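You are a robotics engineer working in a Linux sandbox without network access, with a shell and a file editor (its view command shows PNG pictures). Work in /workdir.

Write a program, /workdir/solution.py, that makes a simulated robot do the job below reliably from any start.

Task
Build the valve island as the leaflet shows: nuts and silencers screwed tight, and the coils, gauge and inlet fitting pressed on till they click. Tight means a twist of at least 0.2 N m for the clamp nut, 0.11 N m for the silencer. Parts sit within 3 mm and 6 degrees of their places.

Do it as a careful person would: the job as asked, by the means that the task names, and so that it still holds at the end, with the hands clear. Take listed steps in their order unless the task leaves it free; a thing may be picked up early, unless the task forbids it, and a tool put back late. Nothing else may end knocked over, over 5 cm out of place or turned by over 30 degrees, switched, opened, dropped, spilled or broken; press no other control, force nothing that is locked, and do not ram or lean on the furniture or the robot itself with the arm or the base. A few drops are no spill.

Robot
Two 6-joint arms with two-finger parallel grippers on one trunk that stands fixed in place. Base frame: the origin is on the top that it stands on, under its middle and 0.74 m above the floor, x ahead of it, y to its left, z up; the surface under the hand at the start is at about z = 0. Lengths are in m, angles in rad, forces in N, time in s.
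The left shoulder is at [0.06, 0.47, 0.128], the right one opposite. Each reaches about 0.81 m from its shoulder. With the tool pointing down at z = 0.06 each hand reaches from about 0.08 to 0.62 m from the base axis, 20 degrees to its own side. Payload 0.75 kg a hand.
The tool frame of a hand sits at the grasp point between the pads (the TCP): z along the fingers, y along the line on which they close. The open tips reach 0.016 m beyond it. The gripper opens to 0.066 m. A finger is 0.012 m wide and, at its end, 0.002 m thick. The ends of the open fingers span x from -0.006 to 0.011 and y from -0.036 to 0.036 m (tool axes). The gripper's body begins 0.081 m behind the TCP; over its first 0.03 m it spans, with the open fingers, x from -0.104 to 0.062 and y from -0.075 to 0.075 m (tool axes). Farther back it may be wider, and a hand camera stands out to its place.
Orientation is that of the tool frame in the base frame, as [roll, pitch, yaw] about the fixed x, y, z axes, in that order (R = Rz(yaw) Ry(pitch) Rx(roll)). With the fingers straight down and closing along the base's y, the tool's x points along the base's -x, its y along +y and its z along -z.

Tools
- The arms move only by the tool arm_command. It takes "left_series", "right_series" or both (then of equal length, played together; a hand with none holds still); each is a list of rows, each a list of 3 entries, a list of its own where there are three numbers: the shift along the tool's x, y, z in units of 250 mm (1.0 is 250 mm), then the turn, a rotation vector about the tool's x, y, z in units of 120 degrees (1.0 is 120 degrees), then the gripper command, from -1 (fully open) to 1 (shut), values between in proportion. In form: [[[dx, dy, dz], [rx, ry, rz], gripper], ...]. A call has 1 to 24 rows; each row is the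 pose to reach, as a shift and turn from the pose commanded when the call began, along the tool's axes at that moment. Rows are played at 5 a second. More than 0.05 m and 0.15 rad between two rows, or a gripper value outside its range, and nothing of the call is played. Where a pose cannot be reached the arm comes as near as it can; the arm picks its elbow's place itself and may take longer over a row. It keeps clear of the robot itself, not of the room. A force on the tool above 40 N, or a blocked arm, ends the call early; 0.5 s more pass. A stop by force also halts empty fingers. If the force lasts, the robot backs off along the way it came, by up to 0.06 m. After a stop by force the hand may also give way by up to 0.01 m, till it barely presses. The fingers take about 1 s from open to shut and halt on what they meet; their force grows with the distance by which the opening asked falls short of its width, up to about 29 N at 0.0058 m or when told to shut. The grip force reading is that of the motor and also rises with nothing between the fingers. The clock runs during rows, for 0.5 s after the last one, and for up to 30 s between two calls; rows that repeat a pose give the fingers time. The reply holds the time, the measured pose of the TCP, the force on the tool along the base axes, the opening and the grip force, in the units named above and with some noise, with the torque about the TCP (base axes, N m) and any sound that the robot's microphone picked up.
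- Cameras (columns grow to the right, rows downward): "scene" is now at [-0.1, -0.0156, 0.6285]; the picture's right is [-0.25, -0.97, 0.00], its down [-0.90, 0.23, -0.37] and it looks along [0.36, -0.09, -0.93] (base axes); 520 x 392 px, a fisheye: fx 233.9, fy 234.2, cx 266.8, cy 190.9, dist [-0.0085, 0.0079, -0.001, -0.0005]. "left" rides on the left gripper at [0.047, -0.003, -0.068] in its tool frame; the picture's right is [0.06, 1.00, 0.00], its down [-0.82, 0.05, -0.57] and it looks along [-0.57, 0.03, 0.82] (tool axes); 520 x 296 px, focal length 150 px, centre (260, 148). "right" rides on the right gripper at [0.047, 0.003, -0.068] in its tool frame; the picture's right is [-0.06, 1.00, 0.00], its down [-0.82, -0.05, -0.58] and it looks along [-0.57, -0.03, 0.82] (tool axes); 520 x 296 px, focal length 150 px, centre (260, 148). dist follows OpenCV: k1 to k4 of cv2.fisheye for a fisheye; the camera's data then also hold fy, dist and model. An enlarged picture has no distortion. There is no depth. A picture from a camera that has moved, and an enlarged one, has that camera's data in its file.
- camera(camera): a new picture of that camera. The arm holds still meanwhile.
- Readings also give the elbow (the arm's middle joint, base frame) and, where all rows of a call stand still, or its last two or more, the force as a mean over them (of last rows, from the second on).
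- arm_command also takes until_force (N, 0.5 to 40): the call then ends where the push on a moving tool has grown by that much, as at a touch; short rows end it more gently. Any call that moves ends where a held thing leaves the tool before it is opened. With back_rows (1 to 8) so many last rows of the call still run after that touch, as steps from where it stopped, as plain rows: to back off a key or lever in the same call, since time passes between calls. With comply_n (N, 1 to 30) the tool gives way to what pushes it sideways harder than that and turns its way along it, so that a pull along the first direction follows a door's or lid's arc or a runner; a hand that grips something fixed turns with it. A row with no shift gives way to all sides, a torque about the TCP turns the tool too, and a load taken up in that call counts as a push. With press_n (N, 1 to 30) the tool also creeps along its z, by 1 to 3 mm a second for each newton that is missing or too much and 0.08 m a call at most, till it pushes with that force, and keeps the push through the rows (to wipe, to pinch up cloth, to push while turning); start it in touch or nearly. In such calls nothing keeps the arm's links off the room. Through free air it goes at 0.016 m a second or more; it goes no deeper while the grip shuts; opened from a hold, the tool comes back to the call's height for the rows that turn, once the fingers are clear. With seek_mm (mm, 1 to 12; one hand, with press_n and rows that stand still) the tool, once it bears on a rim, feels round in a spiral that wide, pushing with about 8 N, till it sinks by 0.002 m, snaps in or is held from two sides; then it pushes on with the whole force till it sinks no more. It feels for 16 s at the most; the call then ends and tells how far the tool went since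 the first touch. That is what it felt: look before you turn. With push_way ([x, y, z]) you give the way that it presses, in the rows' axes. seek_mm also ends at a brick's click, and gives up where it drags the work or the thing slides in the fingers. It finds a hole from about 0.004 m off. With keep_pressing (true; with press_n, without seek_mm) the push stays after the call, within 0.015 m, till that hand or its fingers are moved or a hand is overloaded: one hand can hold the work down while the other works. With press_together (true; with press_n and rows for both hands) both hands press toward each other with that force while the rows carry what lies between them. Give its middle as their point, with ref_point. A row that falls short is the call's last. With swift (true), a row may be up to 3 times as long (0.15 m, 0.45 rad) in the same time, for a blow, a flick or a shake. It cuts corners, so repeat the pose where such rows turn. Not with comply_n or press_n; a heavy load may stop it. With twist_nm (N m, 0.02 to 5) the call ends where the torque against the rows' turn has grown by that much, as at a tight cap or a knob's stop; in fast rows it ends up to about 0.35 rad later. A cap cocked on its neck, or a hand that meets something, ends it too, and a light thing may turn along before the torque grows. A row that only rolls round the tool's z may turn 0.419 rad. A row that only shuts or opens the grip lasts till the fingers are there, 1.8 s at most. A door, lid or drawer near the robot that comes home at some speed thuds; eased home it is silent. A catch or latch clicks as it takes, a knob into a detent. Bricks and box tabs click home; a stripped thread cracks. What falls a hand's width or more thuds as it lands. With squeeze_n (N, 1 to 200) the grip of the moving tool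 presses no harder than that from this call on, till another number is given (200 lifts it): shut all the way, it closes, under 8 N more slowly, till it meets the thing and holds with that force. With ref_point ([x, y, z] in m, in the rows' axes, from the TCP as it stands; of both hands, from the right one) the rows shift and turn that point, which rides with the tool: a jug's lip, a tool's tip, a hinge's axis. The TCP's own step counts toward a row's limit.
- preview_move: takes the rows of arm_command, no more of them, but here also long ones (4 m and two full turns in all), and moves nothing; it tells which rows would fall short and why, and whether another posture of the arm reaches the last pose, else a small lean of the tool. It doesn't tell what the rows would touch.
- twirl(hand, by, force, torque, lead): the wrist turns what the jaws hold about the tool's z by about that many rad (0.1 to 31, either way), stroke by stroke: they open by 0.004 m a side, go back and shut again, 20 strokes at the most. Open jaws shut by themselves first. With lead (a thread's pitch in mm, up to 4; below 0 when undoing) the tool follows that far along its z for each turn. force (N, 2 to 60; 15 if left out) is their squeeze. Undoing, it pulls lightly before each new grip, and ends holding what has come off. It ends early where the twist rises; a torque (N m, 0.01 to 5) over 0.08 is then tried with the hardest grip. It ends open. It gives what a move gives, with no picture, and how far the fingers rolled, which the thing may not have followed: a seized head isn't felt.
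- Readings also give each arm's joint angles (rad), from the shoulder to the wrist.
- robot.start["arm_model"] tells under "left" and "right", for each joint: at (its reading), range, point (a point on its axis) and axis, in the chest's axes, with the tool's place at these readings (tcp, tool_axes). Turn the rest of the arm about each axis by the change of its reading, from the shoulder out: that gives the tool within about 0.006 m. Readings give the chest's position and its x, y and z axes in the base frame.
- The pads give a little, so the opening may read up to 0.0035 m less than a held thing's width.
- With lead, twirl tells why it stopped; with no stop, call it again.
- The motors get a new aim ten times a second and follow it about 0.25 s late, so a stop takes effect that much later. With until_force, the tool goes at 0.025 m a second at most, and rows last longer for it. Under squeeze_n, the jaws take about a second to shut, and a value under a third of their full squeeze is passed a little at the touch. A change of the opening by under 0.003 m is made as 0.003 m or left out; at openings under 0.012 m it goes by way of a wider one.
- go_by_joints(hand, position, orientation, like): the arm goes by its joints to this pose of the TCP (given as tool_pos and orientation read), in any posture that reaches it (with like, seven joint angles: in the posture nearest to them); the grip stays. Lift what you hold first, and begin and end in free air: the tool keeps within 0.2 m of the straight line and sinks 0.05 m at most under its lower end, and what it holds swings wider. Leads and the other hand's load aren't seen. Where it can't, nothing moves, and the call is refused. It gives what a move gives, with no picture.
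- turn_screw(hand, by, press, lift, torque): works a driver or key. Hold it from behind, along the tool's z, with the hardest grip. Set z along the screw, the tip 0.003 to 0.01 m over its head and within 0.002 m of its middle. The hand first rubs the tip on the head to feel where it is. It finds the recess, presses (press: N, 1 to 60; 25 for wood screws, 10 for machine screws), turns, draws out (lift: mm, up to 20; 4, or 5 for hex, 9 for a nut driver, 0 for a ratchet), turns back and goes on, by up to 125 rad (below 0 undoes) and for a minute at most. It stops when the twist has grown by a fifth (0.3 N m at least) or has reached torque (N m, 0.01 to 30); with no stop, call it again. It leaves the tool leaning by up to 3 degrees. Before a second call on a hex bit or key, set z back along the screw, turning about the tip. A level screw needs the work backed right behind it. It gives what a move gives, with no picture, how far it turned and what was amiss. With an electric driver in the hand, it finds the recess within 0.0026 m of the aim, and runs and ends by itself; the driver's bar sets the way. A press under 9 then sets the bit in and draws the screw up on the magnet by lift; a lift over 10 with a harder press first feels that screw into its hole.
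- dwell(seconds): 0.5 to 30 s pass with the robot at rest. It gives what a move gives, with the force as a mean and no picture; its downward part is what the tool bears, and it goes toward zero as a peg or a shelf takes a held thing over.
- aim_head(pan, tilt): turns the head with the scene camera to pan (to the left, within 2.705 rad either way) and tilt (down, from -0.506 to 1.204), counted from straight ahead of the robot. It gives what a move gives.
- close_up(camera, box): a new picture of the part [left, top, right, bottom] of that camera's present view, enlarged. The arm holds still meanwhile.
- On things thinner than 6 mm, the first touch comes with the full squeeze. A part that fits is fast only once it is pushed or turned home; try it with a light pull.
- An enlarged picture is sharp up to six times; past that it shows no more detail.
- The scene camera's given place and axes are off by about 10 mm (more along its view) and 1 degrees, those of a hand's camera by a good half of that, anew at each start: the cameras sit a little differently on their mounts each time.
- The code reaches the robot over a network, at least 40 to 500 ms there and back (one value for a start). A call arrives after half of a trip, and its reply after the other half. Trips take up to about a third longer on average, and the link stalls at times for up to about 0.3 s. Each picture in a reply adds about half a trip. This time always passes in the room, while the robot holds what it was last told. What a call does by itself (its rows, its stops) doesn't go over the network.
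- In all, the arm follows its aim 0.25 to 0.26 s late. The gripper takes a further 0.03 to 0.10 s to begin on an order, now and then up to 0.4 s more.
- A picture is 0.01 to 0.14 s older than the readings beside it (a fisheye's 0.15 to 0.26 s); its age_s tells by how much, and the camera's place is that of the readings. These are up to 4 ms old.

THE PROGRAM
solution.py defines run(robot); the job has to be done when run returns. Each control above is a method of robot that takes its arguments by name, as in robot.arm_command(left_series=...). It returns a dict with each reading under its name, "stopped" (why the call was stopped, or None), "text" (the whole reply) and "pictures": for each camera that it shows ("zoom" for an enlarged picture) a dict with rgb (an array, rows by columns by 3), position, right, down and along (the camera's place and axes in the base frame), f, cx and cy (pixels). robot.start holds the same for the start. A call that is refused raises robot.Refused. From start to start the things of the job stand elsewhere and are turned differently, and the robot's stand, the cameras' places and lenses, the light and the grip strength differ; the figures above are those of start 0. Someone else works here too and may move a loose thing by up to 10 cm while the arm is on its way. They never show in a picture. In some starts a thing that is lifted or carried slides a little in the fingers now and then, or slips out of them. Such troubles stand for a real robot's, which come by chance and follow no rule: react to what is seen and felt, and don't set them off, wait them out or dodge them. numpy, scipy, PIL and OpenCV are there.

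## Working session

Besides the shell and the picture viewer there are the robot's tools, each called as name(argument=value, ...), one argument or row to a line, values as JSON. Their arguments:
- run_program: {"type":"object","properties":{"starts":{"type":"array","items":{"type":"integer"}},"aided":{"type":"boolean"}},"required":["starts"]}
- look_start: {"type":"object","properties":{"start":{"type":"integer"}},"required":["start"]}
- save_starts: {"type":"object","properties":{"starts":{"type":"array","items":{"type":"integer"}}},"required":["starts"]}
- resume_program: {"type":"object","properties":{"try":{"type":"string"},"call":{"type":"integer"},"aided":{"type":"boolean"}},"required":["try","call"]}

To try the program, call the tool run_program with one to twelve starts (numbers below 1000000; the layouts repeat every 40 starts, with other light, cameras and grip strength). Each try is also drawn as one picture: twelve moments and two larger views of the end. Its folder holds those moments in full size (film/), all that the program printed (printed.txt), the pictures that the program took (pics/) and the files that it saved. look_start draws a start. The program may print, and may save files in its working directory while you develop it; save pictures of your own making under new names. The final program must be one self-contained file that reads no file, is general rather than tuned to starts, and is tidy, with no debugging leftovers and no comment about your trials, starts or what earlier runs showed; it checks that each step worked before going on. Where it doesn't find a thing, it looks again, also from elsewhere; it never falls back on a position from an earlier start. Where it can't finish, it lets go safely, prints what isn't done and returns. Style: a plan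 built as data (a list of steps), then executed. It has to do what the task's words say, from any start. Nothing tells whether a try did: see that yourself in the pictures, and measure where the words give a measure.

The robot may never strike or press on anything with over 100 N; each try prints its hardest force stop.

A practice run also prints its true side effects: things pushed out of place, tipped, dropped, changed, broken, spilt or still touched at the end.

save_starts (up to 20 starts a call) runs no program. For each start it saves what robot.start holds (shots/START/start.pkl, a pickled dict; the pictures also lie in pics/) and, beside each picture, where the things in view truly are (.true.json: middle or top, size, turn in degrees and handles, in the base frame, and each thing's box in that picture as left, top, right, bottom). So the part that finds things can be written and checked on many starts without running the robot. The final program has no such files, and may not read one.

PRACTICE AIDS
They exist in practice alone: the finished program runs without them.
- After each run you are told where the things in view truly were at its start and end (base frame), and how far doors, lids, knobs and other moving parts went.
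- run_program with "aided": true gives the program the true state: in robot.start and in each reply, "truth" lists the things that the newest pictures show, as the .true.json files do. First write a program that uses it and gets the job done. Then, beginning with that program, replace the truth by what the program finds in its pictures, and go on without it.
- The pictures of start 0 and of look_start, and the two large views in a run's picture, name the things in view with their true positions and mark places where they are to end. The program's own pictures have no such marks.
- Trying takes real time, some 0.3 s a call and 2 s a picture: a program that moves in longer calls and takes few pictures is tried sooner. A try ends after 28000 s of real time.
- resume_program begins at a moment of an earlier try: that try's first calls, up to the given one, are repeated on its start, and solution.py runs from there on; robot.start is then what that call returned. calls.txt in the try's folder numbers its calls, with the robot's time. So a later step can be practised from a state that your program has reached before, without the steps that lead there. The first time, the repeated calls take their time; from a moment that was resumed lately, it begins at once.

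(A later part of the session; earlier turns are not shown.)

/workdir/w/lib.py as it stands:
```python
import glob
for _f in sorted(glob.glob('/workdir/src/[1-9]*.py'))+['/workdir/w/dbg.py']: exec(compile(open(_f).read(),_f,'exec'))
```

```bash
cd /workdir; cat src/70_planning.py src/80_observer.py
```

```text
# ---------------------------------------------------------------- choosing holds and ways

LOOK_HEIGHT, TRAVEL_HEIGHT = 0.06, 0.12
REGRASP_COST = 6.0
MOST_SLANT = {"lay": 38 * DEG, "press": 12 * DEG, "screw": 5 * DEG, None: np.pi}
TO_CAMERA = unit(np.array([0.047, 0, -0.08]))     # from between the fingertips, in the tool's axes


class Grasps:
    """All tool poses, in the frame of a part, in which the hand can hold it."""

    def __init__(self, kind):
        rows = []
        for point, axis, width, depth, cost in kind.holds:
            zero = -EZ if abs(axis[2]) < 0.5 else EX
            for y, angle in itertools.product((axis, -axis), np.arange(24) * 15 * DEG):
                z = rot(axis * angle) @ zero
                R = np.c_[np.cross(y, z), y, z]
                T = pose(R, point - R @ (0.003 * (z[2] > -0.99), 0, depth))
                if distance_to(PALM_SOLIDS, apply(inv(T), kind.corners)).min() > 0.005:
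                    rows.append((T, width, cost))
        self.T, self.width, self.cost = (np.array(column) for column in zip(*rows))
        self.slant = np.arccos(np.clip(-self.T[:, 2, 2], -1, 1))

    def turned(self, U):
        other = copy.copy(self)
        other.T = U @ self.T
        return other

    def plus(self, T, width, slant):
        other = copy.copy(self)
        other.T = np.concatenate([self.T, [T]])
        other.width, other.cost, other.slant = np.r_[self.width, width], np.r_[self.cost, 0], np.r_[self.slant, slant]
        return other


GRASPS = {kind: Grasps(kind) for kind in KINDS.values()}


@dataclass(eq=False)
class Spot:
    """A pose for a part, on the bench or, where it slides into place, on the manifold."""
    T: np.ndarray
    slide: float = 0.0
    final: bool = False


@dataclass
class Hop:
    """One pick and place."""
    arm: Arm
    grasp: np.ndarray
    width: float
    spot: Spot
    cost: float


@dataclass
class Hold:
    """A part in a hand, with its pose in the tool's frame and the spot that it is bound for."""
    arm: Arm
    part: Part
    T: np.ndarray
    width: float
    spot: Spot

    @property
    def load(self):
        return apply(self.T, self.part.kind.corners)

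    @property
    def pose(self):
        return self.arm.tool @ self.T

    @property
    def kept(self):
        return self.arm.opening > self.width - 4.5 * MM


class Surroundings:
    """What a hand must keep clear of."""

    def __init__(self, bench, without=None):
        self.bench, self.without = bench, without
        self.cloud = bench.cloud(without)
        self.tree = cKDTree(self.cloud)
        self.solids = np.concatenate([moved_solids(s.solid, T) for s, T in bench.members(without)])
        self.tall = np.concatenate([bench.leaflet.solid, ROBOT.solid])

    def finger_room(self, T, opening):
        """How much room the fingers have; their tips may come close to what is under them."""
        tips = apply(T, hand_corners(opening)[np.r_[0:4, 12:16]])
        if min(tips[:, 2].min(), distance_to(self.solids, tips).min()) < 0:
            return -1.0
        near = self.cloud[self.tree.query_ball_point(apply(T, (0, 0, -0.03)), 0.085)]
        local = apply(inv(shift(z=2.5 * MM) @ T), near)
        return distance_to(finger_solids(opening), local).min() if len(near) else 1.0

    def palm_room(self, T):
        near = self.cloud[self.tree.query_ball_point(apply(T, (0, 0, -0.13)), 0.14)]
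        lowest = apply(T, hand_corners(0)[24:])[:, 2].min()
        return min(lowest, distance_to(PALM_SOLIDS, apply(inv(T), near)).min() if len(near) else 1.0)

    def arm_room(self, arm, T):
        _, _, elbow, wrist = forward(arm.shoulder, inverse(arm.shoulder, T), True)
        return distance_to(self.tall, np.linspace(wrist, elbow, 6)).min() - 0.04

    def crowding(self, arm, T, width):
        """The cost of coming down to a pose with the fingers a little wider than the width."""
        fingers = self.finger_room(T, min(width + 0.006, FULL_OPENING))
        if fingers < 1 * MM:
            return np.inf
        body = min(self.palm_room(T), self.palm_room(shift(z=LOOK_HEIGHT) @ T), self.arm_room(arm, T))
        return np.inf if body < 0.004 else 1.5 * ramp(body, 0.015, 0.004) + 0.5 * ramp(fingers, 0.003, 0.001)

    def widest(self, T, width):
        """The widest useful opening for which there is room."""
        openings = [min(width + 2 * margin * MM, FULL_OPENING) for margin in (9, 7, 5, 4, 3)]
        return next((o for o in openings if self.finger_room(T, o) > 2.5 * MM), openings[-1])

    def free_poses(self, kind):
        """Poses in which a part may be put down for a new hold."""
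        flat = cKDTree(self.cloud[self.cloud[:, 2] < 0.2, :2])
        grid = cuboid(np.arange(0.09, 0.52, 0.015), np.arange(-0.36, 0.37, 0.015), (0,))
        room = flat.query(grid[:, :2])[0]
        merit, spots = np.minimum(room, kind.radius + 0.035) - 0.02 * np.abs(grid[:, 1]), []
        for _ in range(8):
            at = grid[merit.argmax()]
            merit[np.linalg.norm(grid - at, axis=1) < 0.08] = -1
            for down, yaw in itertools.product(kind.rests[:3], np.arange(12) * 30 * DEG):
                T = kind.resting(down, yaw, at)
                if flat.query(apply(T, kind.cloud[::5])[:, :2])[0].min() > 0.014:
                    spots.append(T)
        return spots


def reach_costs(arms, grasps, spot, finish=None):
    """For each arm and grasp, how awkward it is to hold the part at a spot, apart from obstacles."""
    T = spot.T @ grasps.T
    lean, roll = np.arccos(np.clip(-T[:, 2, 2], -1, 1)), np.abs(T[:, 2, 1])
    costs = np.full((len(arms), len(T)), np.inf)
    use = (lean < 62 * DEG) & (roll < 0.3) & (grasps.slant <= MOST_SLANT[finish])
    slope = np.arccos(np.clip(T[:, 2, :3] @ TO_CAMERA, -1, 1))
    plain = 1.2 * lean ** 2 + 0.6 * lean + 3 * roll + grasps.cost / 2 + 4 * (spot.slide > 0) * ramp(slope, 0.55, 1.4)
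    for row, arm in zip(costs, arms):
        row[use] = np.maximum(arm.effort(T[use]), arm.effort(shift(z=spot.slide + 0.04) @ T[use])) + plain[use]
        if finish == "screw":
            row[use] += 0.4 * np.abs(np.nan_to_num(arm.solve(T[use])[:, 5]) + 2)
    return costs.ravel()


def cheapest_way(costs, finals):
    """The cheapest chain of (spot, hold) pairs from spot 0 to one of the next so many; the rest are way stations."""
    goal = costs[1:1 + finals]
    levels = [(goal.min(0), 1 + goal.argmin(0), None)]
    stations = costs[1 + finals:]
    for _ in range(3 if len(stations) else 0):
        onward = stations + levels[-1][0]
        via = stations + (onward.min(1) + REGRASP_COST)[:, None]
        levels.append((via.min(0), 1 + finals + via.argmin(0), onward.argmin(1)))
    totals = np.array([costs[0] + level[0] for level in levels])
    depth, hold = np.unravel_index(totals.argmin(), totals.shape)
    total, chain = totals[depth, hold], [(0, hold)]
    for _, spots, next_holds in levels[depth::-1]:
        chain.append((spots[hold], hold))
        if next_holds is not None:
            spot, hold = spots[hold], next_holds[spots[hold] - 1 - finals]
            chain.append((spot, hold))
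    return total, chain


def plan_hop(arms, bench, part, step, banned=(), earlier=None, hold=None):
    """The first pick and place on the best way that takes a part, which may be in a hand already, to its seat."""
    roll = np.eye(4)
    if part.kind.shape.rolls and hold is not None:
        closing, fingers = inv(hold.T)[:2, 1:3].T
        roll = spin(np.arctan2(closing[1], closing[0]) + np.pi * (closing[0] * fingers[1] < closing[1] * fingers[0]))
    elif part.kind.shape.rolls and abs(part.T[2, 2]) < 0.98:
        roll = spin(np.arctan2(part.T[2, 0], -part.T[2, 1]))
    grasps, around, seat = GRASPS[part.kind].turned(roll), Surroundings(bench, part), bench.manifold @ step.T
    if hold is not None:
        grasps = grasps.plus(inv(hold.T), hold.width, np.arccos(np.clip(-hold.T[2, 2], -1, 1)))
    finals = [Spot(seat @ S, step.slide * MM, True) for S in part.kind.symmetries]
    spots = [Spot(part.T)] + finals
    costs = np.array([reach_costs(arms, grasps, spot, step.finish if spot.final else None) for spot in spots])
    if earlier is not None:
        turns = np.einsum("nij,ij->n", grasps.T[:, :3, :3], earlier.grasp[:3, :3])
        costs[0] += np.concatenate([1.5 * ((arm is not earlier.arm) | (turns < 2.9)) for arm in arms])
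    checked, direct = set(), True
    if hold is not None:
        present = (0, (arms.index(hold.arm) + 1) * len(grasps.T) - 1)
        costs[0], costs[present] = np.inf, 0
        checked.add(present)
    while True:
        total, chain = cheapest_way(costs, len(finals))
        if direct and total > REGRASP_COST:
            stations = [Spot(T @ inv(roll)) for T in around.free_poses(part.kind)]
            if step.in_port:
                stations += [Spot(seat @ spin(k * 15 * DEG), step.slide * MM) for k in range(24)]
            spots, direct = spots + stations, False
            costs = np.vstack([costs] + [reach_costs(arms, grasps, s) + 1.5 * (s.slide == 0) for s in stations])
            continue
        if not np.isfinite(total):
            raise Setback(f"no hand can bring the {part.kind.name} to its place")
        news = [link for link in chain if link not in checked]
        for index, column in news:
            arm, k = arms[column // len(grasps.T)], column % len(grasps.T)
            T = spots[index].T @ grasps.T[k]
            refused = sum(who is arm and gap(T, U)[0] < 0.02 and gap(T, U)[1] < 20 * DEG for who, U in banned)
            costs[index, column] += 8 * refused + around.crowding(arm, T, grasps.width[k])
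            checked.add((index, column))
        if not news:
            arm, k = divmod(chain[0][1], len(grasps.T))
            DEV.say("hop", part.kind.name, arms[arm].side, "cost", total, "legs", len(chain) // 2, "slant", grasps.slant[k] / DEG, "checked", len(checked), DEV.mmdeg(part.T), "->", DEV.mmdeg(spots[chain[1][0]].T))  #dev
            return Hop(arms[arm], grasps.T[k], grasps.width[k], spots[chain[1][0]], total)


def safe_way(arm, bench, goal, load):
    """Joint readings that lead up, across and down to a pose; load holds points that ride with the tool."""
    points = np.vstack([hand_corners(FULL_OPENING), load])

    def raised(T):
        T = shift(z=max(0.0, TRAVEL_HEIGHT - apply(T, points)[:, 2].min())) @ T
        for _ in range(25):
            outward = unit((T[:3, 3] - arm.shoulder) * (1, 1, 0))
            if np.isnan(arm.solve(T)).any() or arm.solve(T)[2] < 0.45:
                T = pose(rot(np.cross(outward, EZ) * 3 * DEG) @ T[:3, :3], T[:3, 3] + EZ * MM)
            elif distance_to(bench.leaflet.solid, apply(T, points)).min() < 0.012:
                T = shift(*(0.01 * EZ - 0.012 * outward)) @ T
            else:
                break
        return T

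    start = arm.tool
    if norm((start - goal)[:2, 3]) < 0.015 and gap(start, goal)[1] < 12 * DEG:
        return arm.straight(start, goal)
    up, down = raised(start), raised(goal)
    a, b = arm.solve(up), arm.solve(down)
    count = int(max(np.abs(b - a).max() / 0.3, gap(up, down)[0] / 0.085)) + 1
    across = [arm.solve(raised(arm.tool_at(a + (b - a) * k / count))) for k in range(1, count + 1)]
    if np.isnan(across).any():
        raise Setback(f"there is no way there for the {arm.side} arm")
    return arm.straight(start, up) + across + (arm.straight(down, goal) if gap(down, goal)[0] > MM else [])


# ---------------------------------------------------------------- looking around

HEAD_TILT = 1.1
SURVEY_TILES = [(xs, (y - 0.2, y + 0.2)) for xs in ((-0.04, 0.35), (0.32, 0.74)) for y in (0.19, -0.19, 0.57, -0.57)]
STUDY_VIEWS = (     # how far from the manifold's middle, lean, roll, opening
    (0.03, -0.2, 0.0, 0.066), (0.05, 0.1, 1.0, 0.066), (0.06, -0.1, -1.3, 0.03),
    (0.08, 0.15, -2.2, 0.066), (-0.04, 0.3, 0.0, 0.045), (0.0, -0.2, 2.0, 0.03))
NO_LOAD = np.zeros((0, 3))


def fisheye_pixels(picture, points):
    local = apply(inv(camera_pose(picture)), points)
    radius = np.hypot(local[:, 0], local[:, 1]) + 1e-9
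    angle = np.arctan2(radius, local[:, 2])
    angle = angle * np.polyval([*picture["dist"][::-1], 1], angle ** 2)
    return local[:, :2] * (angle / radius)[:, None] * (picture["f"], picture["fy"]) + (picture["cx"], picture["cy"])


class Observer:
    """Keeps the picture of the bench up to date."""

    def __init__(self, robot):
        self.link = Link(robot)
        self.arms = [Arm(self.link, side) for side in SHOULDERS]
        self.bench = Bench()
        self.head_correction = np.eye(4)

    def park(self, arm):
        T = pose(pointing_down(0), arm.shoulder + (0.22, 0, 0.21))
        if gap(arm.tool, T)[0] > 0.04:
            known = self.bench.manifold is not None
            arm.run(safe_way(arm, self.bench, T, NO_LOAD) if known else [arm.solve(T)])

    def travel(self, arm, T, load=NO_LOAD):
        for other in self.arms:
            if other is not arm:
                self.park(other)
        arm.run(safe_way(arm, self.bench, T, load), hold=1)
        if gap(arm.tool, T)[0] > 3 * MM:
            arm.line(T, hold=1)

    def head_views(self):
        for arm in self.arms:
            self.park(arm)
        self.link.call("aim_head", pan=0.0, tilt=HEAD_TILT)
        whole, views = self.link.picture("scene"), []
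        limit = np.array(whole["rgb"].shape[1::-1])
        for xs, ys in SURVEY_TILES:
            uv = fisheye_pixels(whole, cuboid(xs, ys, (0,)))
            picture = self.link.picture("scene", (*np.maximum(uv.min(0), 0), *np.minimum(uv.max(0), limit)))
            views.append(View.of(picture, self.link.gains["scene"], camera_pose(picture)))
        return views

    def prepare(self):
        views = self.head_views()
        seen = self.bench.find_fixtures(plan_view(views))
        if seen is None:
            raise Setback("the manifold is not in sight")
        self.bench.find_leaflet(plan_view(views))
        for arm in self.arms:
            self.study(arm)
        self.head_correction = self.bench.manifold @ inv(seen)
        self.survey(views)

    def survey(self, views=None):
        """Brings the list of loose parts up to date from the head camera."""
        bench = self.bench
        plan = plan_view([view.at(self.head_correction @ view.T) for view in views or self.head_views()])
        bench.strays = []
        bench.loose = [part for part in bench.loose if self.still_there(plan, part)]
        bench.strays = bench.find_parts(plan, plan, [piece for arm in self.arms for piece in arm.pieces()])
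        DEV.show("survey", plan, Shape.union(bench.members()), Fit(np.eye(4), len(bench.loose)))  #dev
        DEV.say("survey", [(p.kind.name, round(float(p.score), 2)) for p in bench.loose if p.score < .6], "missing", [k.name for k, n in bench.missing().items() if n > 0], "strays", np.round(bench.strays, 3).tolist())  #dev

    def still_there(self, plan, part):
        kind = part.kind
        blockers = self.bench.solids(part.middle, 0.07 + kind.radius, part)
        fit = locate([plan], kind.shape, kind.centre, [part.T], 0.012, grain_for(kind), ON_SUPPORT, blockers, 1, 1.2)
        return fit.score > LEAST_SCORE

    def search(self, kind, last_seen):
        """Looks for a missing part with the head, then from close by: at likely places first, then all over."""
        bench = self.bench
        self.survey()
        behind = apply(bench.manifold, cuboid((-0.32, -0.1, 0.1, 0.32), (0.05 * np.sign(bench.manifold[0, 1]),), (0,)))
        everywhere = sorted(cuboid((0.08, 0.24, 0.4, 0.56), np.linspace(-0.64, 0.64, 9), (0,)), key=lambda p: norm(p - last_seen))
        for place in [*bench.strays, last_seen, *behind, *everywhere]:
            if any(part.kind is kind for part in bench.loose):
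                return
            self.inspect(place * (1, 1, 0))
        bench.refuted = []

    def inspect(self, place):
        """Looks for the missing parts around a place with a hand's camera."""
        bench, around = self.bench, Surroundings(self.bench)
        choices = [(arm, self.view_pose(arm, place, lean, roll, 0.24), abs(lean) + 0.3 * abs(roll))
                   for arm in self.arms for lean in (-0.4, 0, 0.3, 0.6) for roll in (0, -1.5, 1.5)]
        costs = [cost + arm.effort(T) + 5 * norm(arm.shoulder - T[:3, 3]) for arm, T, cost in choices]
        for arm, T, _ in (choices[k] for k in np.argsort(costs) if np.isfinite(costs[k])):
            if min(around.palm_room(T), around.arm_room(arm, T), around.finger_room(T, FULL_OPENING)) > 0.02:
                arm.grip = FULL_OPENING
                self.travel(arm, T)
                view = arm.look(ball(place, 0.1))
                bench.strays = [stray for stray in bench.strays if norm(stray - place) > 0.03]
                bench.find_parts(plan_view([view]), view, arm.pieces()[:2])
                DEV.show("inspect", view, Shape.union(bench.members()), Fit(np.eye(4), len(bench.loose)))  #dev
                return

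    @staticmethod
    def view_pose(arm, spot, lean, roll, height):
        """A tool pose, within reach if possible, in which the camera sees a spot from a height above it."""
        outward = unit((spot - arm.shoulder) * (1, 1, 0))
        R = pointing_down(np.arctan2(outward[1], outward[0]), lean) @ rot(EZ * roll)
        sight = R @ unit(arm.mount()[:3, 2] + 2.5 * EZ)
        T = pose(R, spot + sight * height / sight[2] - R @ arm.mount()[:3, 3])
        while not np.isfinite(arm.effort(T)) and norm((T[:3, 3] - arm.shoulder)[:2]) > 0.3:
            T = shift(*(-0.02 * outward)) @ T
        return T

    def study(self, arm):
        """Looks at the manifold from several sides to learn how the arm and its camera truly stand."""
        for along, lean, roll, opening in STUDY_VIEWS:
            spot = self.bench.manifold[:3, 3] + unit(arm.shoulder * EY) * along
            arm.grip = opening
            arm.run([arm.solve(self.view_pose(arm, spot, lean, roll, 0.215))], hold=4)
            self.learn(arm, arm.look())
        arm.grip = FULL_OPENING
        self.park(arm)

    def learn(self, arm, view):
        arm.study_fingers(view)
        fit = search_island(view, self.bench.island(), self.bench.manifold, arm.fingers())
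        DEV.show("study", view, MANIFOLD, fit, arm.fingers())  #dev
        if fit.edges > 0.72 and fit.seen > 300:
            arm.note(view, fit, np.zeros(3))
        self.bench.manifold = calibrate(self.arms, self.bench.manifold)

    def sight_island(self, arm, view, near, blockers):
        """The manifold's pose as this hand's camera has it, most exact near a point."""
        T, shape = self.bench.manifold, self.bench.island()
        pivot, blockers = apply(inv(T), near), np.concatenate([blockers, arm.fingers()])
        spread = [0.003] * 3 + [0.5 * DEG] * 3
        fit = refine([view], shape, arm.drift @ T, (3, 2.2, 1.4, 0.9, 0.6), spread, blockers, pivot, T)
        if fit.edges < 0.7:
            starts = [shift(*step) @ T for step in ball(np.zeros(3), 4 * MM)]
            fits = [refine([view], shape, U, (4, 3, 2, 1.2, 0.7), spread, blockers, pivot, T) for U in starts]
            fit = max(fits + [fit], key=lambda f: f.edges)
        DEV.show("island", view, shape, fit, blockers)  #dev
        DEV.say("island", fit.edges, fit.seen, (apply(fit.T, pivot) - near) / MM, rotvec(fit.T @ inv(T)) / DEG)  #dev
        if fit.edges < 0.45:
            raise Setback("the manifold is not seen well enough")
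        arm.drift = fit.T @ inv(T)
        return fit.T

    def sight_part(self, arm, view, part):
        """Finds a loose part again close to where it should be."""
        kind, middle = part.kind, part.middle
        blockers = np.concatenate([self.bench.solids(middle, 0.12 + kind.radius, part), arm.fingers()])
        spread = [0.02, 0.02, 3 * MM, 2 * DEG, 2 * DEG, 1]
        poses = [shift(*middle) @ spin(k * 8 * DEG) @ shift(*-middle) @ part.T for k in (0, -1, 1)]
        fit = locate([view], kind.shape, kind.centre, poses, 0.014, grain_for(kind), spread, blockers, 3)
        for search, enough in ((locate_resting, 0.8), (locate_tumbled, 0.7)):
            if fit.score < enough and (search is locate_resting or fit.score > 0.3):
                other = search([view], kind, view.project(middle), kind.lowest(part.T), 0.02, blockers)
                fit = other if other.score > fit.score + 0.02 else fit
        fit.T = read_dial(view, kind, kind.nearest(fit.T, part.T))
        DEV.show(kind.name, view, kind.shape, fit, blockers)  #dev
        DEV.say("part", kind.name, fit.score, (apply(fit.T, kind.centre) - middle) / MM, "low", kind.lowest(fit.T) / MM)  #dev
        return fit

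    def sight_held(self, arm, view, hold):
        """Measures anew how the part sits between the fingers."""
        kind, view, fingers = hold.part.kind, view.at(arm.mount()), finger_solids(arm.opening + 0.001)
        spread, pivot = [4 * MM, 1 * MM, 4 * MM, 2 * DEG, 6 * DEG, 4 * DEG], apply(inv(hold.T), EZ * 0.008)
        fit = refine([view], kind.shape, hold.T, (2.5, 1.8, 1.2, 0.8, 0.5, 0.4), spread, fingers, pivot)
        if fit.score < 0.82:
            sight = unit(apply(hold.T, pivot) - view.eye)
            poses = [shift(*(sight * depth + EZ * 0.008)) @ spin(turn * DEG, EY) @ shift(z=-0.008) @ hold.T
                     for depth in (-0.005, 0, 0.005) for turn in range(-30, 31, 6)]
            other = locate([view], kind.shape, pivot, poses, 0.012, 0.7 * MM, spread, fingers, 4, 0.4, sight)
            fit = other if other.score > fit.score + 0.02 else fit
        DEV.show("held", view, kind.shape, fit, fingers)  #dev
        DEV.say("held", fit.score, (apply(fit.T, pivot) - apply(hold.T, pivot)) / MM, rotvec(fit.T @ inv(hold.T)) / DEG)  #dev
        if fit.score > 0.45:
            hold.T = read_dial(view, kind, kind.nearest(fit.T, hold.T))
        return fit.score
```

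```bash
cd /workdir; cat src/85_worker.py src/90_run.py src/95_dev.py; ls w runs; cat w/p3.py w/res.py w/ed.py
```

```text
# ---------------------------------------------------------------- handling parts

MOST_TRIES = 14
PITCH = 1.0 * MM
STROKE_END = 2.7        # the last joint turns this far to either side when screwing


class Worker(Observer):
    """Carries out the steps of the plan."""

    def __init__(self, robot):
        super().__init__(robot)
        self.hold = self.current = None
        self.banned = []        # (arm, tool pose) at which something went wrong
        self.last_seen = np.array([0.3, 0, 0])

    def install(self, step):
        """Brings a part to its seat, by way of new holds where needed; tells whether it is installed."""
        self.banned, self.current = [], None
        for _ in range(MOST_TRIES):
            try:
                if self.hold is None:
                    self.fetch(step)
                if self.deliver(step):
                    return True
            except Setback as setback:
                print(f"{step.part}: {setback}")
                DEV.say("SETBACK", setback)  #dev
                self.recover()
        return False

    def recover(self):
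        """Notes a part that has got lost, and lifts the hands off whatever they are at."""
        if self.hold is not None and not self.hold.kept:
            self.last_seen, self.hold = self.hold.pose[:3, 3], None
        for arm in self.arms:
            try:
                if self.hold is None and arm.opening < 0.005:
                    arm.set_grip(0.02)
                if arm.tool[2, 3] < TRAVEL_HEIGHT:
                    arm.line(shift(z=0.04) @ arm.tool, 0.3, free=False)
            except Setback as setback:
                print(setback)

    # -- picking up

    def fetch(self, step):
        if not any(part.kind is step.kind for part in self.bench.loose):
            self.search(step.kind, self.last_seen)
        rightward = self.bench.manifold[:3, 0]
        parts = sorted((p for p in self.bench.loose if p.kind is step.kind), key=lambda p: (p is not self.current, p.middle @ rightward))
        problem = Setback(f"no {step.part} is to be found")
        for part in parts:
            try:
                hop = plan_hop(self.arms, self.bench, part, step, self.banned)
            except Setback as setback:
                problem = setback
                continue
            self.current, self.last_seen = part, part.middle
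            return self.pick(part, *self.approach(part, step, hop))
        for part in parts:
            self.bench.loose.remove(part)
            self.inspect(part.middle * (1, 1, 0))
        raise problem

    def approach(self, part, step, hop):
        """Brings a hand over the part and looks; returns the plan and the tool pose for the grasp."""
        for _ in range(4):
            arm = hop.arm
            arm.grip = FULL_OPENING
            try:
                self.travel(arm, shift(z=LOOK_HEIGHT) @ part.T @ hop.grasp)
            except Setback:
                self.banned.append((arm, part.T @ hop.grasp))
                raise
            fit = self.sight_part(arm, arm.look(ball(part.middle, part.kind.radius + 0.018)), part)
            if fit.score < LEAST_SCORE:
                self.bench.loose.remove(part)
                self.bench.refuted.append((part.kind, part.middle))
                raise Setback(f"the {part.kind.name} is not where it was")
            part.T = shift(z=part.kind.lowest(part.T) - part.kind.lowest(fit.T)) @ fit.T
            hop = plan_hop(self.arms, self.bench, part, step, self.banned, hop)
            T = fit.T @ hop.grasp
            distance, angle = gap(shift(z=LOOK_HEIGHT) @ T, arm.tool)
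            if hop.arm is arm and distance < 0.025 and angle < 25 * DEG:
                return hop, T
        raise Setback(f"no steady view of the {part.kind.name}")

    def pick(self, part, hop, T):
        arm, name = hop.arm, part.kind.name
        self.banned.append((arm, T))
        arm.grip = Surroundings(self.bench, part).widest(part.T @ hop.grasp, hop.width)
        high, low = shift(z=0.045) @ T, shift(z=0.022) @ T
        arm.run(arm.straight(arm.tool, high) + arm.straight(high, low)[1:], 0.4, hold=1)
        arm.settle(low, across=0.8 * MM, along=3 * MM, yaw=1.5 * DEG, tries=1)
        arm.line(T, 0.2, hold=1)
        DEV.say("at grasp", DEV.mmdeg(inv(T) @ arm.tool))  #dev
        if (arm.tool - T)[2, 3] > 1.2 * MM:
            arm.line(T, 0.1, hold=1)
            DEV.say("at grasp", DEV.mmdeg(inv(T) @ arm.tool))  #dev
        if (arm.tool - T)[2, 3] > 3 * MM:
            raise Setback(f"the fingers did not get down beside the {name}")
        held = inv(arm.tool) @ T @ inv(hop.grasp)
        arm.set_grip(0.0)
        DEV.say("gripped", arm.opening / MM, hop.width / MM, self.link.readings[arm.side + "_gripper_force"])  #dev
        if not -4.5 * MM < arm.opening - hop.width < 3.5 * MM:
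            arm.set_grip(max(arm.opening, hop.width) + 0.008)
            raise Setback(f"the fingers did not close on the {name}")
        held[1, 3] = inv(hop.grasp)[1, 3]
        self.banned.pop()
        self.bench.loose.remove(part)
        self.hold, self.link.sounds = Hold(arm, part, held, hop.width, hop.spot), ""

    # -- bringing

    def deliver(self, step):
        """Takes the held part to its seat or to a place for a new hold; tells whether it is installed."""
        hold, spot = self.hold, self.hold.spot
        if spot.final and step.in_port and self.stands_in(spot):
            seat = self.turn_in_port(spot, step)
        else:
            spot = self.carry(step)
            seat = self.insert(spot, step) if spot.slide else self.put_down(spot)
        if spot.final:
            getattr(self, step.finish)(step, seat)
        self.release()
        if spot.final:
            self.confirm(hold.arm, hold.part, step)
        return spot.final

    def goal_for(self, T):
        """The tool pose that gives the held part this pose."""
        return T @ inv(self.hold.T)

    def check_hold(self):
        if not self.hold.kept:
            raise Setback(f"the {self.hold.part.kind.name} has slipped out of the fingers")

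    def carry(self, step):
        """Brings the held part over its spot; where it has shifted in the fingers, over one that suits the new hold."""
        hold, arm = self.hold, self.hold.arm
        for _ in range(3):
            if hold.spot is None:
                hold.spot = plan_hop(self.arms, self.bench, hold.part, step, self.banned, hold=hold).spot
            spot, before, hold.spot = hold.spot, hold.T, None
            self.travel(arm, self.goal_for(shift(z=spot.slide + 0.02) @ spot.T), hold.load)
            self.check_hold()
            self.view = self.look_at_load(spot)
            distance, angle = gap(self.goal_for(spot.T), spot.T @ inv(before))
            slant = np.arccos(np.clip(-hold.T[2, 2], -1, 1))
            if distance < 6 * MM and angle < 8 * DEG and slant < MOST_SLANT[step.finish if spot.final else None]:
                break
        return spot

    def look_at_load(self, spot):
        hold = self.hold
        view = hold.arm.look(np.vstack([apply(hold.pose, hold.part.kind.corners), ball(spot.T[:3, 3] + EZ * spot.slide, 0.045)]))
        self.sight_held(hold.arm, view, hold)
        return view

    def seat_in(self, view, spot, step):
        """The spot as this picture has it; a part whose turn does not matter keeps the turn that it has."""
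        hold = self.hold
        manifold = self.sight_island(hold.arm, view, spot.T[:3, 3], moved_solids(hold.part.kind.shape.solid, hold.pose))
        seat = manifold @ inv(self.bench.manifold) @ spot.T
        if step.finish == "screw" or not spot.final:
            seat[:3, :3] = swing(hold.pose[:3, 2], seat[:3, 2]) @ hold.pose[:3, :3]
        DEV.say("off", DEV.mmdeg(inv(seat) @ hold.pose))  #dev
        return seat

    def hover(self, seat, height):
        hold, T = self.hold, self.goal_for(shift(z=height) @ seat)
        if abs((hold.arm.tool - T)[2, 3]) > 3 * MM:
            hold.arm.line(T, 0.15, hold=4)
        n = DEV.n  #dev
        yaw = min(0.6 * MM / hold.part.kind.radius, 1.5 * DEG)
        hold.arm.settle(T, hold.T[:3, 3], across=0.65 * MM, along=3 * MM, yaw=yaw, tries=4)
        DEV.say("settled", DEV.n - n, DEV.mmdeg(inv(seat) @ hold.pose))  #dev
        self.check_hold()

    def lower(self, seat, height, pace=0.08):
        """Lowers the held part toward a height over its seat; returns the height that it got to."""
        hold = self.hold
        hold.arm.line(self.goal_for(shift(z=height) @ seat), pace, hold=1, free=False)
        DEV.say("lowered to", height / MM, DEV.mmdeg(inv(seat) @ hold.pose), self.link.readings[hold.arm.side + "_ft_force"])  #dev
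        self.check_hold()
        return self.height_over(seat)

    def height_over(self, seat):
        return (self.hold.pose - seat)[2, 3]

    def push(self, force):
        """Pushes the held part straight down until the force has grown by so much; the push ends with the call."""
        arm = self.hold.arm
        down = arm.aim[:3, :3] @ arm.tool[:3, :3].T @ -EZ
        depths = np.linspace(0, 0.012 + 0.003 * force, 20)[1:]
        if not arm.play([shift(*(down * depth)) @ arm.aim for depth in depths], until_force=force)["stopped"]:
            arm.play([shift(*(-down * depths[-1] * share)) @ arm.aim for share in (0.25, 0.5, 0.75, 1)])
        DEV.say("pushed", force, self.link.readings[arm.side + "_ft_force"], arm.tool[:3, 3] / MM)  #dev

    def feel_in(self):
        arm = self.hold.arm
        arm.play([arm.aim] * 2, press_n=8, seek_mm=4, push_way=(arm.tool[:3, :3].T @ -EZ).tolist())
        self.push(1)

    def put_down(self, spot):
        for _ in range(3):
            if self.lower(spot.T, -2.5 * MM, 0.12) < 0.5 * MM:
                break
        return spot.T

    def insert(self, spot, step):
        """Sets the held part into its port or onto its pins as far as it slides; returns its seat."""
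        hold, view = self.hold, self.view
        tried = self.goal_for(spot.T)
        for attempt in range(3):
            self.hover(self.seat_in(view, spot, step), spot.slide + 3 * MM)
            seat = self.seat_in(self.look_at_load(spot), spot, step)
            self.hover(seat, spot.slide + 3 * MM)
            self.lower(seat, spot.slide - 5 * MM)
            if self.has_entered(spot, step, seat):
                return seat
            self.feel_in()
            if self.has_entered(spot, step, seat):
                return seat
            hold.arm.line(self.goal_for(shift(z=spot.slide + 0.018) @ seat), 0.15, hold=2, free=False)
            self.check_hold()
            view = self.look_at_load(spot)
        self.banned.append((hold.arm, tried))
        raise Setback(f"the {step.part} does not go in")

    def has_entered(self, spot, step, seat):
        if step.thread:
            seat = self.seat_in(self.look_at_load(spot), spot, step)
            return norm((self.hold.pose - seat)[:2, 3]) < 1.1 * MM
        deep = spot.slide - 3 * MM
        return self.height_over(seat) < deep or self.lower(seat, spot.slide - 8 * MM) < deep

    def stands_in(self, spot):
        offset = inv(spot.T) @ self.hold.pose
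        return norm(offset[:2, 3]) < 3.5 * MM and offset[2, 2] > np.cos(6 * DEG) and offset[2, 3] < spot.slide + 2 * MM

    def turn_in_port(self, spot, step):
        """For a part that stands in its port already: gives it its turn; returns its seat."""
        hold = self.hold
        hold.spot, seat = None, pose(spot.T[:3, :3], np.r_[hold.pose[:2, 3], spot.T[2, 3]])
        if step.finish == "press":
            self.look_at_load(spot)
            T = self.goal_for(shift(z=self.height_over(seat)) @ seat)
            hold.arm.run([hold.arm.solve(T)], 0.7, hold=1, free=False)
        return seat

    # -- making fast

    def lay(self, step, seat):
        for depth in (1.5, 4, 7):
            if self.lower(seat, -depth * MM, 0.12) < 1.2 * MM:
                return
        self.push(12)
        if self.height_over(seat) > 3 * MM:
            raise Setback(f"the {step.part} does not go down to its seat")

    def press(self, step, seat):
        self.lower(seat, -1 * MM, 0.12)
        for force in (22, 30, 34):
            self.push(force)
            if "snap" in self.link.sounds or "click" in self.link.sounds:
                return
        if self.height_over(seat) > 3 * MM or not self.is_fast():
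            raise Setback(f"the {step.part} did not click")

    def is_fast(self):
        """Tries the held part with a light pull."""
        arm = self.hold.arm
        start, height = arm.aim, arm.tool[2, 3]
        arm.play([shift(z=0.005 * k) @ start for k in (1, 2, 3, 4, 4)])
        rise = arm.tool[2, 3] - height
        DEV.say("pulled", rise / MM, self.link.readings[arm.side + "_ft_force"])  #dev
        arm.play([shift(z=0.005 * k) @ start for k in (3, 2, 1, 0)])
        return rise < 4 * MM and self.hold.kept

    def roll(self, by, sink=0.0, most=0.4, **options):
        """Turns the hand about its own axis while it sinks by so much."""
        arm, count = self.hold.arm, int(abs(by) / most) + 1
        return arm.play([arm.aim @ spin(by * k / count) @ shift(z=sink * k / count) for k in range(1, count + 1)], **options)

    def screw(self, step, seat):
        hold, arm = self.hold, self.hold.arm
        axis, turned = (hold.pose @ shift(z=(inv(hold.T)[2, 3])))[:3, 3], 0.0
        for stroke in range(18):
            start = arm.joints[5]
            by = STROKE_END - start
            stopped = self.roll(by, PITCH * by / (2 * np.pi), twist_nm=step.torque)["stopped"]
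            turned += arm.joints[5] - start
            self.log("turned", turned, seat)  #dev
            if stopped and self.tighten(step, seat):
                return
            if stroke == 0 and not self.is_fast():
                raise Setback(f"the thread of the {step.part} has not caught")
            arm.set_grip(hold.width + 0.012)
            error = axis - EZ * PITCH * turned / (2 * np.pi) - arm.tool[:3, 3]
            arm.play([shift(*(0.7 * error)) @ arm.aim])
            self.roll(-STROKE_END - arm.joints[5])
            self.log("back", turned, seat)  #dev
            arm.set_grip(0.0)
            self.check_hold()
        raise Setback(f"the {step.part} does not get tight")

    def log(self, tag, turned, seat):  #dev
        arm = self.hold.arm; r = self.link.readings  #dev
        DEV.say(tag, turned, (arm.tool - seat)[:3, 3] / MM, "j6", arm.joints[5], "lag", (arm.joints_of(arm.aim) - arm.joints)[5] * 1e3, "tq", float(np.dot(r[arm.side + "_wrist_torque"], arm.read[:3, 2])), r[arm.side + "_ft_force"], arm.opening / MM)  #dev

    def tighten(self, step, seat):
        arm = self.hold.arm
        for k in range(6):
            if arm.joints[5] > 2.9:
                return False
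            arm.play([arm.aim @ spin(0.025)] * 2)
            self.log("tighten", 0, seat)
        return (arm.joints_of(arm.aim) - arm.joints)[5] > 0.03

    def release(self):
        """Lets go and lifts the hand off."""
        hold, arm = self.hold, self.hold.arm
        hold.part.T = hold.pose
        margin = Surroundings(self.bench).widest(arm.tool, hold.width) - hold.width
        arm.set_grip(hold.width + min(margin, 0.012))
        self.bench.loose.append(hold.part)
        self.hold = None
        arm.line(shift(z=0.055) @ arm.tool, 0.3, free=False)

    def confirm(self, arm, part, step):
        """Looks whether the part sits at its place, and books it as installed."""
        kind, seat = part.kind, self.bench.manifold @ step.T
        arm.set_grip(FULL_OPENING)
        view = arm.look(ball(apply(seat, kind.centre), min(kind.radius, 0.06) + 0.035))
        seat = self.sight_island(arm, view, seat[:3, 3], moved_solids(kind.shape.solid, part.T)) @ step.T
        fit = self.sight_part(arm, view, part)
        offset = inv(seat) @ kind.nearest(fit.T, seat)
        DEV.say("RESULT", step.part, fit.score, DEV.mmdeg(offset))  #dev
        self.bench.loose.remove(part)
        self.bench.installed.append(Part(kind, step.T))


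# ---------------------------------------------------------------- the job

def run(robot):
    worker = Worker(robot)
    worker.prepare()
    DEV.save(worker)  #dev
    work(worker)


def work(worker):
    for step in PLAN[len(worker.bench.installed):]:
        if not worker.install(step):
            print("not done:", step.part)
            break
        DEV.save(worker)  #dev
    for arm in worker.arms:
        worker.park(arm)


import pickle, time, os, sys, traceback
from PIL import Image
np.set_printoptions(precision=2, suppress=True, linewidth=200)
class Dev:
    def __init__(s): s.n = 0; s.clock = 0; s.ims = []; s.t0 = time.time(); s.truth = []; s.calls = []; s.f = None; s.echo = False; s.c0 = time.process_time()
    def call(s, control, arguments, reply):
        s.n += 1; s.clock = reply.get('clock', s.clock)
        if reply.get('truth'): s.truth = reply['truth']
        r = dict(reply); r['pictures'] = {k: {a: b for a, b in p.items() if a != 'rgb'} for k, p in (reply.get('pictures') or {}).items()}
        with open('calls.pkl', 'ab') as f: pickle.dump((control, arguments, r), f)
        keys = ('clock', 'left_', 'right_', 'chest', 'head')
        extra = [l for l in reply['text'].split('\n') if l.strip() and not l.startswith(keys) and 'joints allow' not in l and 'stops so far' not in l]
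        if control not in ('camera', 'close_up') and (extra or reply.get('stopped')): s.say('   >', control, {k: v for k, v in arguments.items() if 'series' not in k}, reply.get('stopped'), ' | '.join(extra)[:600])
    def say(s, *a):
        a = [f'[{s.n} {s.clock:.0f}s]'] + [round(float(x), 2) if isinstance(x, (float, np.floating)) else x for x in a]
        if s.echo: print(*a)
        else:
            with open('log.txt', 'a') as f: print(*a, file=f)
    def mmdeg(s, T): x = untwist(T); return np.r_[x[:3] * 1e3, x[3:] / DEG]
    def show(s, tag, view, shape, fit, blockers=NO_SOLIDS):
        im = np.nan_to_num(view.rgb).clip(0, 255).astype(np.uint8).copy()
        edges, _ = visible(shape, fit.T, view, blockers); used, uv, n, off, st = match_edges(view, fit.T, edges, 2)
        for p, o, k in zip(view.project(apply(fit.T, used[:, :3])), off, st):
            cv2.circle(im, tuple(np.round(p * 16).astype(int).tolist()), 8, (0, 255, 0) if k > .3 and abs(o) < 1.3 else (255, 0, 0), -1, cv2.LINE_AA, 4)
        cv2.putText(im, f'{s.n} {tag} {fit.score:.2f} e{fit.edges:.2f}', (2, 14), 0, .5, (255, 255, 0))
        os.makedirs('dbg', exist_ok=True); Image.fromarray(im).save(f'dbg/{s.n:04d}_{len(s.ims):03d}_{tag.replace(" ", "_")}.jpg', quality=88); s.ims.append(tag)
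    def snap(s, tag, view):
        im = np.nan_to_num(view.rgb).clip(0, 255).astype(np.uint8).copy(); cv2.putText(im, f'{s.n} {tag}', (2, 14), 0, .5, (255, 255, 0))
        os.makedirs('dbg', exist_ok=True); Image.fromarray(im).save(f'dbg/{s.n:04d}_{len(s.ims):03d}_{tag.replace(" ", "_")}.jpg', quality=88); s.ims.append(tag)
    def keep(s, name, obj): pickle.dump(obj, open(name + '.pkl', 'wb'))
    def state(s, w):
        b = w.bench; parts = lambda ps: [(p.kind.name, p.T, p.score) for p in ps]
        return dict(n=s.n, gains=w.link.gains, head=w.head_correction, manifold=b.manifold, holder=b.holder, rack=b.rack, leaflet=vars(b.leaflet), strays=b.strays, loose=parts(b.loose), installed=parts(b.installed),
                    arms=[{**{k: v for k, v in vars(a).items() if k not in ('link', 'sightings')}, 'sightings': [vars(x) for x in a.sightings]} for a in w.arms])
    def save(s, w): os.makedirs('st', exist_ok=True); s.keep(f'st/{s.n}', s.state(w)); s.say('saved', 'real', int(time.time() - s.t0), 'cpu', int(time.process_time() - s.c0))
    def load(s, robot, path):
        d = pickle.load(open(path, 'rb')); s.n = d['n']
        robot.start['pictures'] = {**{a['side']: a['lens'] for a in d['arms']}, 'scene': d['arms'][0]['lens']}
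        w = Worker(robot); b = w.bench; w.link.gains = d['gains']; w.head_correction = d['head']; b.manifold, b.holder, b.rack = d['manifold'], d['holder'], d['rack']; vars(b.leaflet).update(d['leaflet']); b.strays = d.get('strays', [])
        b.loose, b.installed = ([Part(KINDS[n], T, sc) for n, T, sc in d[k]] for k in ('loose', 'installed'))
        for a, e in zip(w.arms, d['arms']): vars(a).update(e); a.sightings = [Sighting(**x) for x in e['sightings']]
        return w
DEV = Dev()
runs:
003_start1
004_start1
005_start1
006_start15
006_start29
006_start34
006_start7
007_start15
008_start1
009_start1
010_start1
011_start1
012_start1
013_start1
014_start1
999

w:
a.png
b.png
ba.py
ba2.py
base.py
cal1.py
cal2.py
cal3.py
cal4.py
cal5.py
cal6.py
cu.pkl
dbg
dbg.py
ed.py
j1.py
kin0.py
lay.py
lib.py
lm.py
log.txt
mont.py
off.py
p1.py
p2.py
p3.py
r0.png
res.py
s1.py
s2.py
sh.py
sv.py
sv1.py
sv2.py
sv3.py
t1.py
t2.py
t3.py
t4.py
t5.py
t6.py
t7.py
t8.py
t9.py
top.py
v1.py
v2.py
v3.py
v4.py
v5.py
v6.py
v7.py
vis0.py
x1.py
x2.py
x3.py
x4.py
x5.py
xc.py
exec(open('/workdir/w/sv.py').read())
for run in sys.argv[1:]:
    w,plan=setup(head_sets(run)[0]); b=w.bench; b.find_parts(plan,plan); print(run)
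    for st in PLAN:
        ps=sorted((p for p in b.loose if p.kind is st.kind),key=lambda p:p.middle@b.manifold[:3,0]); p=ps[0]; t=time.time()
        try:
            for k in range(4):
                DEV.echo=False; h=plan_hop(w.arms,b,p,st); c=h.cost
                if k==0: h2=plan_hop(w.arms,b,p,st,hold=Hold(h.arm,p,inv(h.grasp),h.width,None)); assert h2.spot.final==h.spot.final
                p.T=h.spot.T
                if c>5 or k: print('  ',st.part,h.arm.side,round(c,1),'slide' if h.spot.slide else 'table',mmdeg(h.spot.T))
                if h.spot.final: break
        except (Setback,AssertionError) as e: print('  ',st.part,repr(e),mmdeg(p.T))
        b.loose.remove(p); b.installed.append(Part(p.kind,st.T))
def run(robot):
  w=DEV.load(robot,STATE)
  try: work(w)
  except Exception: DEV.say(traceback.format_exc())
def sub(path,a,b,cnt=1):
    path='/workdir/src/'+path; s=open(path).read(); assert a in s,(path,a); open(path,'w').write(s.replace(a,b) if cnt==0 else s.replace(a,b,cnt))
def between(path,a,b,new):
    path='/workdir/src/'+path; s=open(path).read(); i=s.index(a); j=s.index(b,i+1) if b else len(s); open(path,'w').write(s[:i]+new+s[j:])
```

```bash
cd /workdir/w; cat sv.py; cat off.py; cat dbg.py; cat sh.py; cat s1.py
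```

```text
exec(open('/workdir/w/off.py').read())
class R: start=pickle.load(open('/workdir/shots/1/start.pkl','rb'))
def head_sets(run):
    d=rundir(run)
    if os.path.exists(d+'/log.pkl') and run.startswith('006'):
        L=pickle.load(open(d+'/log.pkl','rb')); g=colour_gains(L[0]['pic']['rgb']); return [[View.of(e['pic'],g) for e in L[1:]]]
    fs=sorted(glob.glob(d+'/pics/*.png')); g=colour_gains(loadpic(d+'/pics/000_scene.png')['rgb']); out=[]
    for i,f in enumerate(fs):
        if f.endswith('_scene.png') and len(fs)>i+8 and all(x.endswith('zoom.png') for x in fs[i+1:i+9]): out.append([View.of(loadpic(x),g) for x in fs[i+1:i+9]])
    return out
def setup(views):
    w=Worker(R); b=w.bench; seen=b.find_fixtures(plan_view(views)); b.find_leaflet(plan_view(views)); w.head_correction=b.manifold@inv(seen)
    return w,plan_view([v.at(w.head_correction@v.T) for v in views])
exec(open('/workdir/w/lib.py').read())
import json,os
def loadpic(p):
    d=json.load(open(p[:-4]+'.json')); d['rgb']=np.array(Image.open(p).convert('RGB')); return d
def rundir(r): return sorted(glob.glob(f'/workdir/runs/{r}*'))[0]
def calls(r):
    L=[]
    with open(rundir(r)+'/calls.pkl','rb') as f:
        while True:
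            try: L.append(pickle.load(f))
            except EOFError: return L
def rd(r,side): return pose(Rotation.from_euler("xyz", r[side + "_orientation"]).as_matrix(), r[side + "_tool_pos"])
from PIL import Image
import pickle,glob,time,sys
np.set_printoptions(precision=2,suppress=True,linewidth=170)
def draw(view,items,scale=1,blockers=NO_SOLIDS):
    im=np.nan_to_num(cv2.resize(view.rgb,None,fx=scale,fy=scale,interpolation=cv2.INTER_CUBIC)).clip(0,255).astype(np.uint8).copy()
    for shape,T in items:
        edges,_=visible(shape,T,view,blockers); used,uv,n,off,st=match_edges(view,T,edges,2)
        for p,o,s in zip(view.project(apply(T,used[:,:3])),off,st):
            cv2.circle(im,tuple(np.round(((p+.5)*scale-.5)*16).astype(int)),10,(0,255,0) if s>.3 and abs(o)<1.2 else (255,0,0),-1,cv2.LINE_AA,4)
    return im
def sheet(ims,cols,path='/workdir/w/c.png',labels=None):
    h=max(i.shape[0] for i in ims); w=max(i.shape[1] for i in ims); W=np.zeros((h*((len(ims)+cols-1)//cols),w*cols,3),np.uint8)
    for k,i in enumerate(ims):
        y,x=(k//cols)*h,(k%cols)*w; W[y:y+i.shape[0],x:x+i.shape[1]]=i
        if labels: cv2.putText(W,labels[k],(x+2,y+11),0,.4,(255,255,0))
    Image.fromarray(W).save(path)
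def mmdeg(T): x=untwist(T); return np.r_[x[:3]*1e3,x[3:]/DEG]
DEV.echo=True
import os
if os.path.exists('/workdir/w/c.png'): os.remove('/workdir/w/c.png')
import sys,glob,re,os
from PIL import Image
# sh.py RUNPREFIX cols scale regex [from to]
run=sorted(glob.glob(f'/workdir/runs/{sys.argv[1]}*'))[0]; cols=int(sys.argv[2]); sc=float(sys.argv[3])
fs=[f for f in sorted(glob.glob(run+'/dbg/*.jpg')) if re.search(sys.argv[4],os.path.basename(f)) and (len(sys.argv)<6 or int(sys.argv[5])<=int(os.path.basename(f)[:4])<=int(sys.argv[6]))][:24]
if os.path.exists('/workdir/w/c.png'): os.remove('/workdir/w/c.png')
ims=[Image.open(f) for f in fs]; ims=[i.resize((int(i.width*sc),int(i.height*sc)),Image.LANCZOS) for i in ims]
w=max(i.width for i in ims); h=max(i.height for i in ims); W=Image.new('RGB',(w*cols,h*((len(ims)+cols-1)//cols)))
for k,i in enumerate(ims): W.paste(i,((k%cols)*w,(k//cols)*h))
W.save('/workdir/w/c.png'); print(len(ims))
exec(open('/workdir/w/off.py').read())
DEV.echo=True
class R: start={'pictures':{}}
def mk(run,st):
    d=pickle.load(open(st,'rb')); r=R(); C=calls(run); r.start={}
    for c in C[:12]: r.start.update(c[2])
    r.start['pictures']={}
    return DEV.load(r,st)
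def pics(run):
    C=[c for c in calls(run)]; fs=sorted(glob.glob(rundir(run)+'/pics/*.png')); out=[]; n=0; last={}
    P=[(i,c) for i,c in enumerate(C) if c[0] in('close_up','camera')]
    for i,c in P:
        p=list(c[2]['pictures'].values())[0]
        for f in fs:
            j=json.load(open(f[:-4]+'.json'))
            if np.allclose(j['position'],p['position'],atol=2e-4) and abs(j['f']-p['f'])<.2 and abs(j['cx']-p['cx'])<.2:
                q=dict(p); q['rgb']=np.array(Image.open(f).convert('RGB')); rd={}
                for cc in C[:i+1]: rd.update(cc[2])
                out.append((i+1,c[1]['camera'],q,rd)); break
    return out
def view_of(w,side,p,rd):
    arm=w.arms[side=='right']; w.link.readings.update(rd); arm.read=camera_pose(p)@inv(arm.stated_mount)
    return arm,View.of(p,w.link.gains[side],arm.tool@arm.mount())
```

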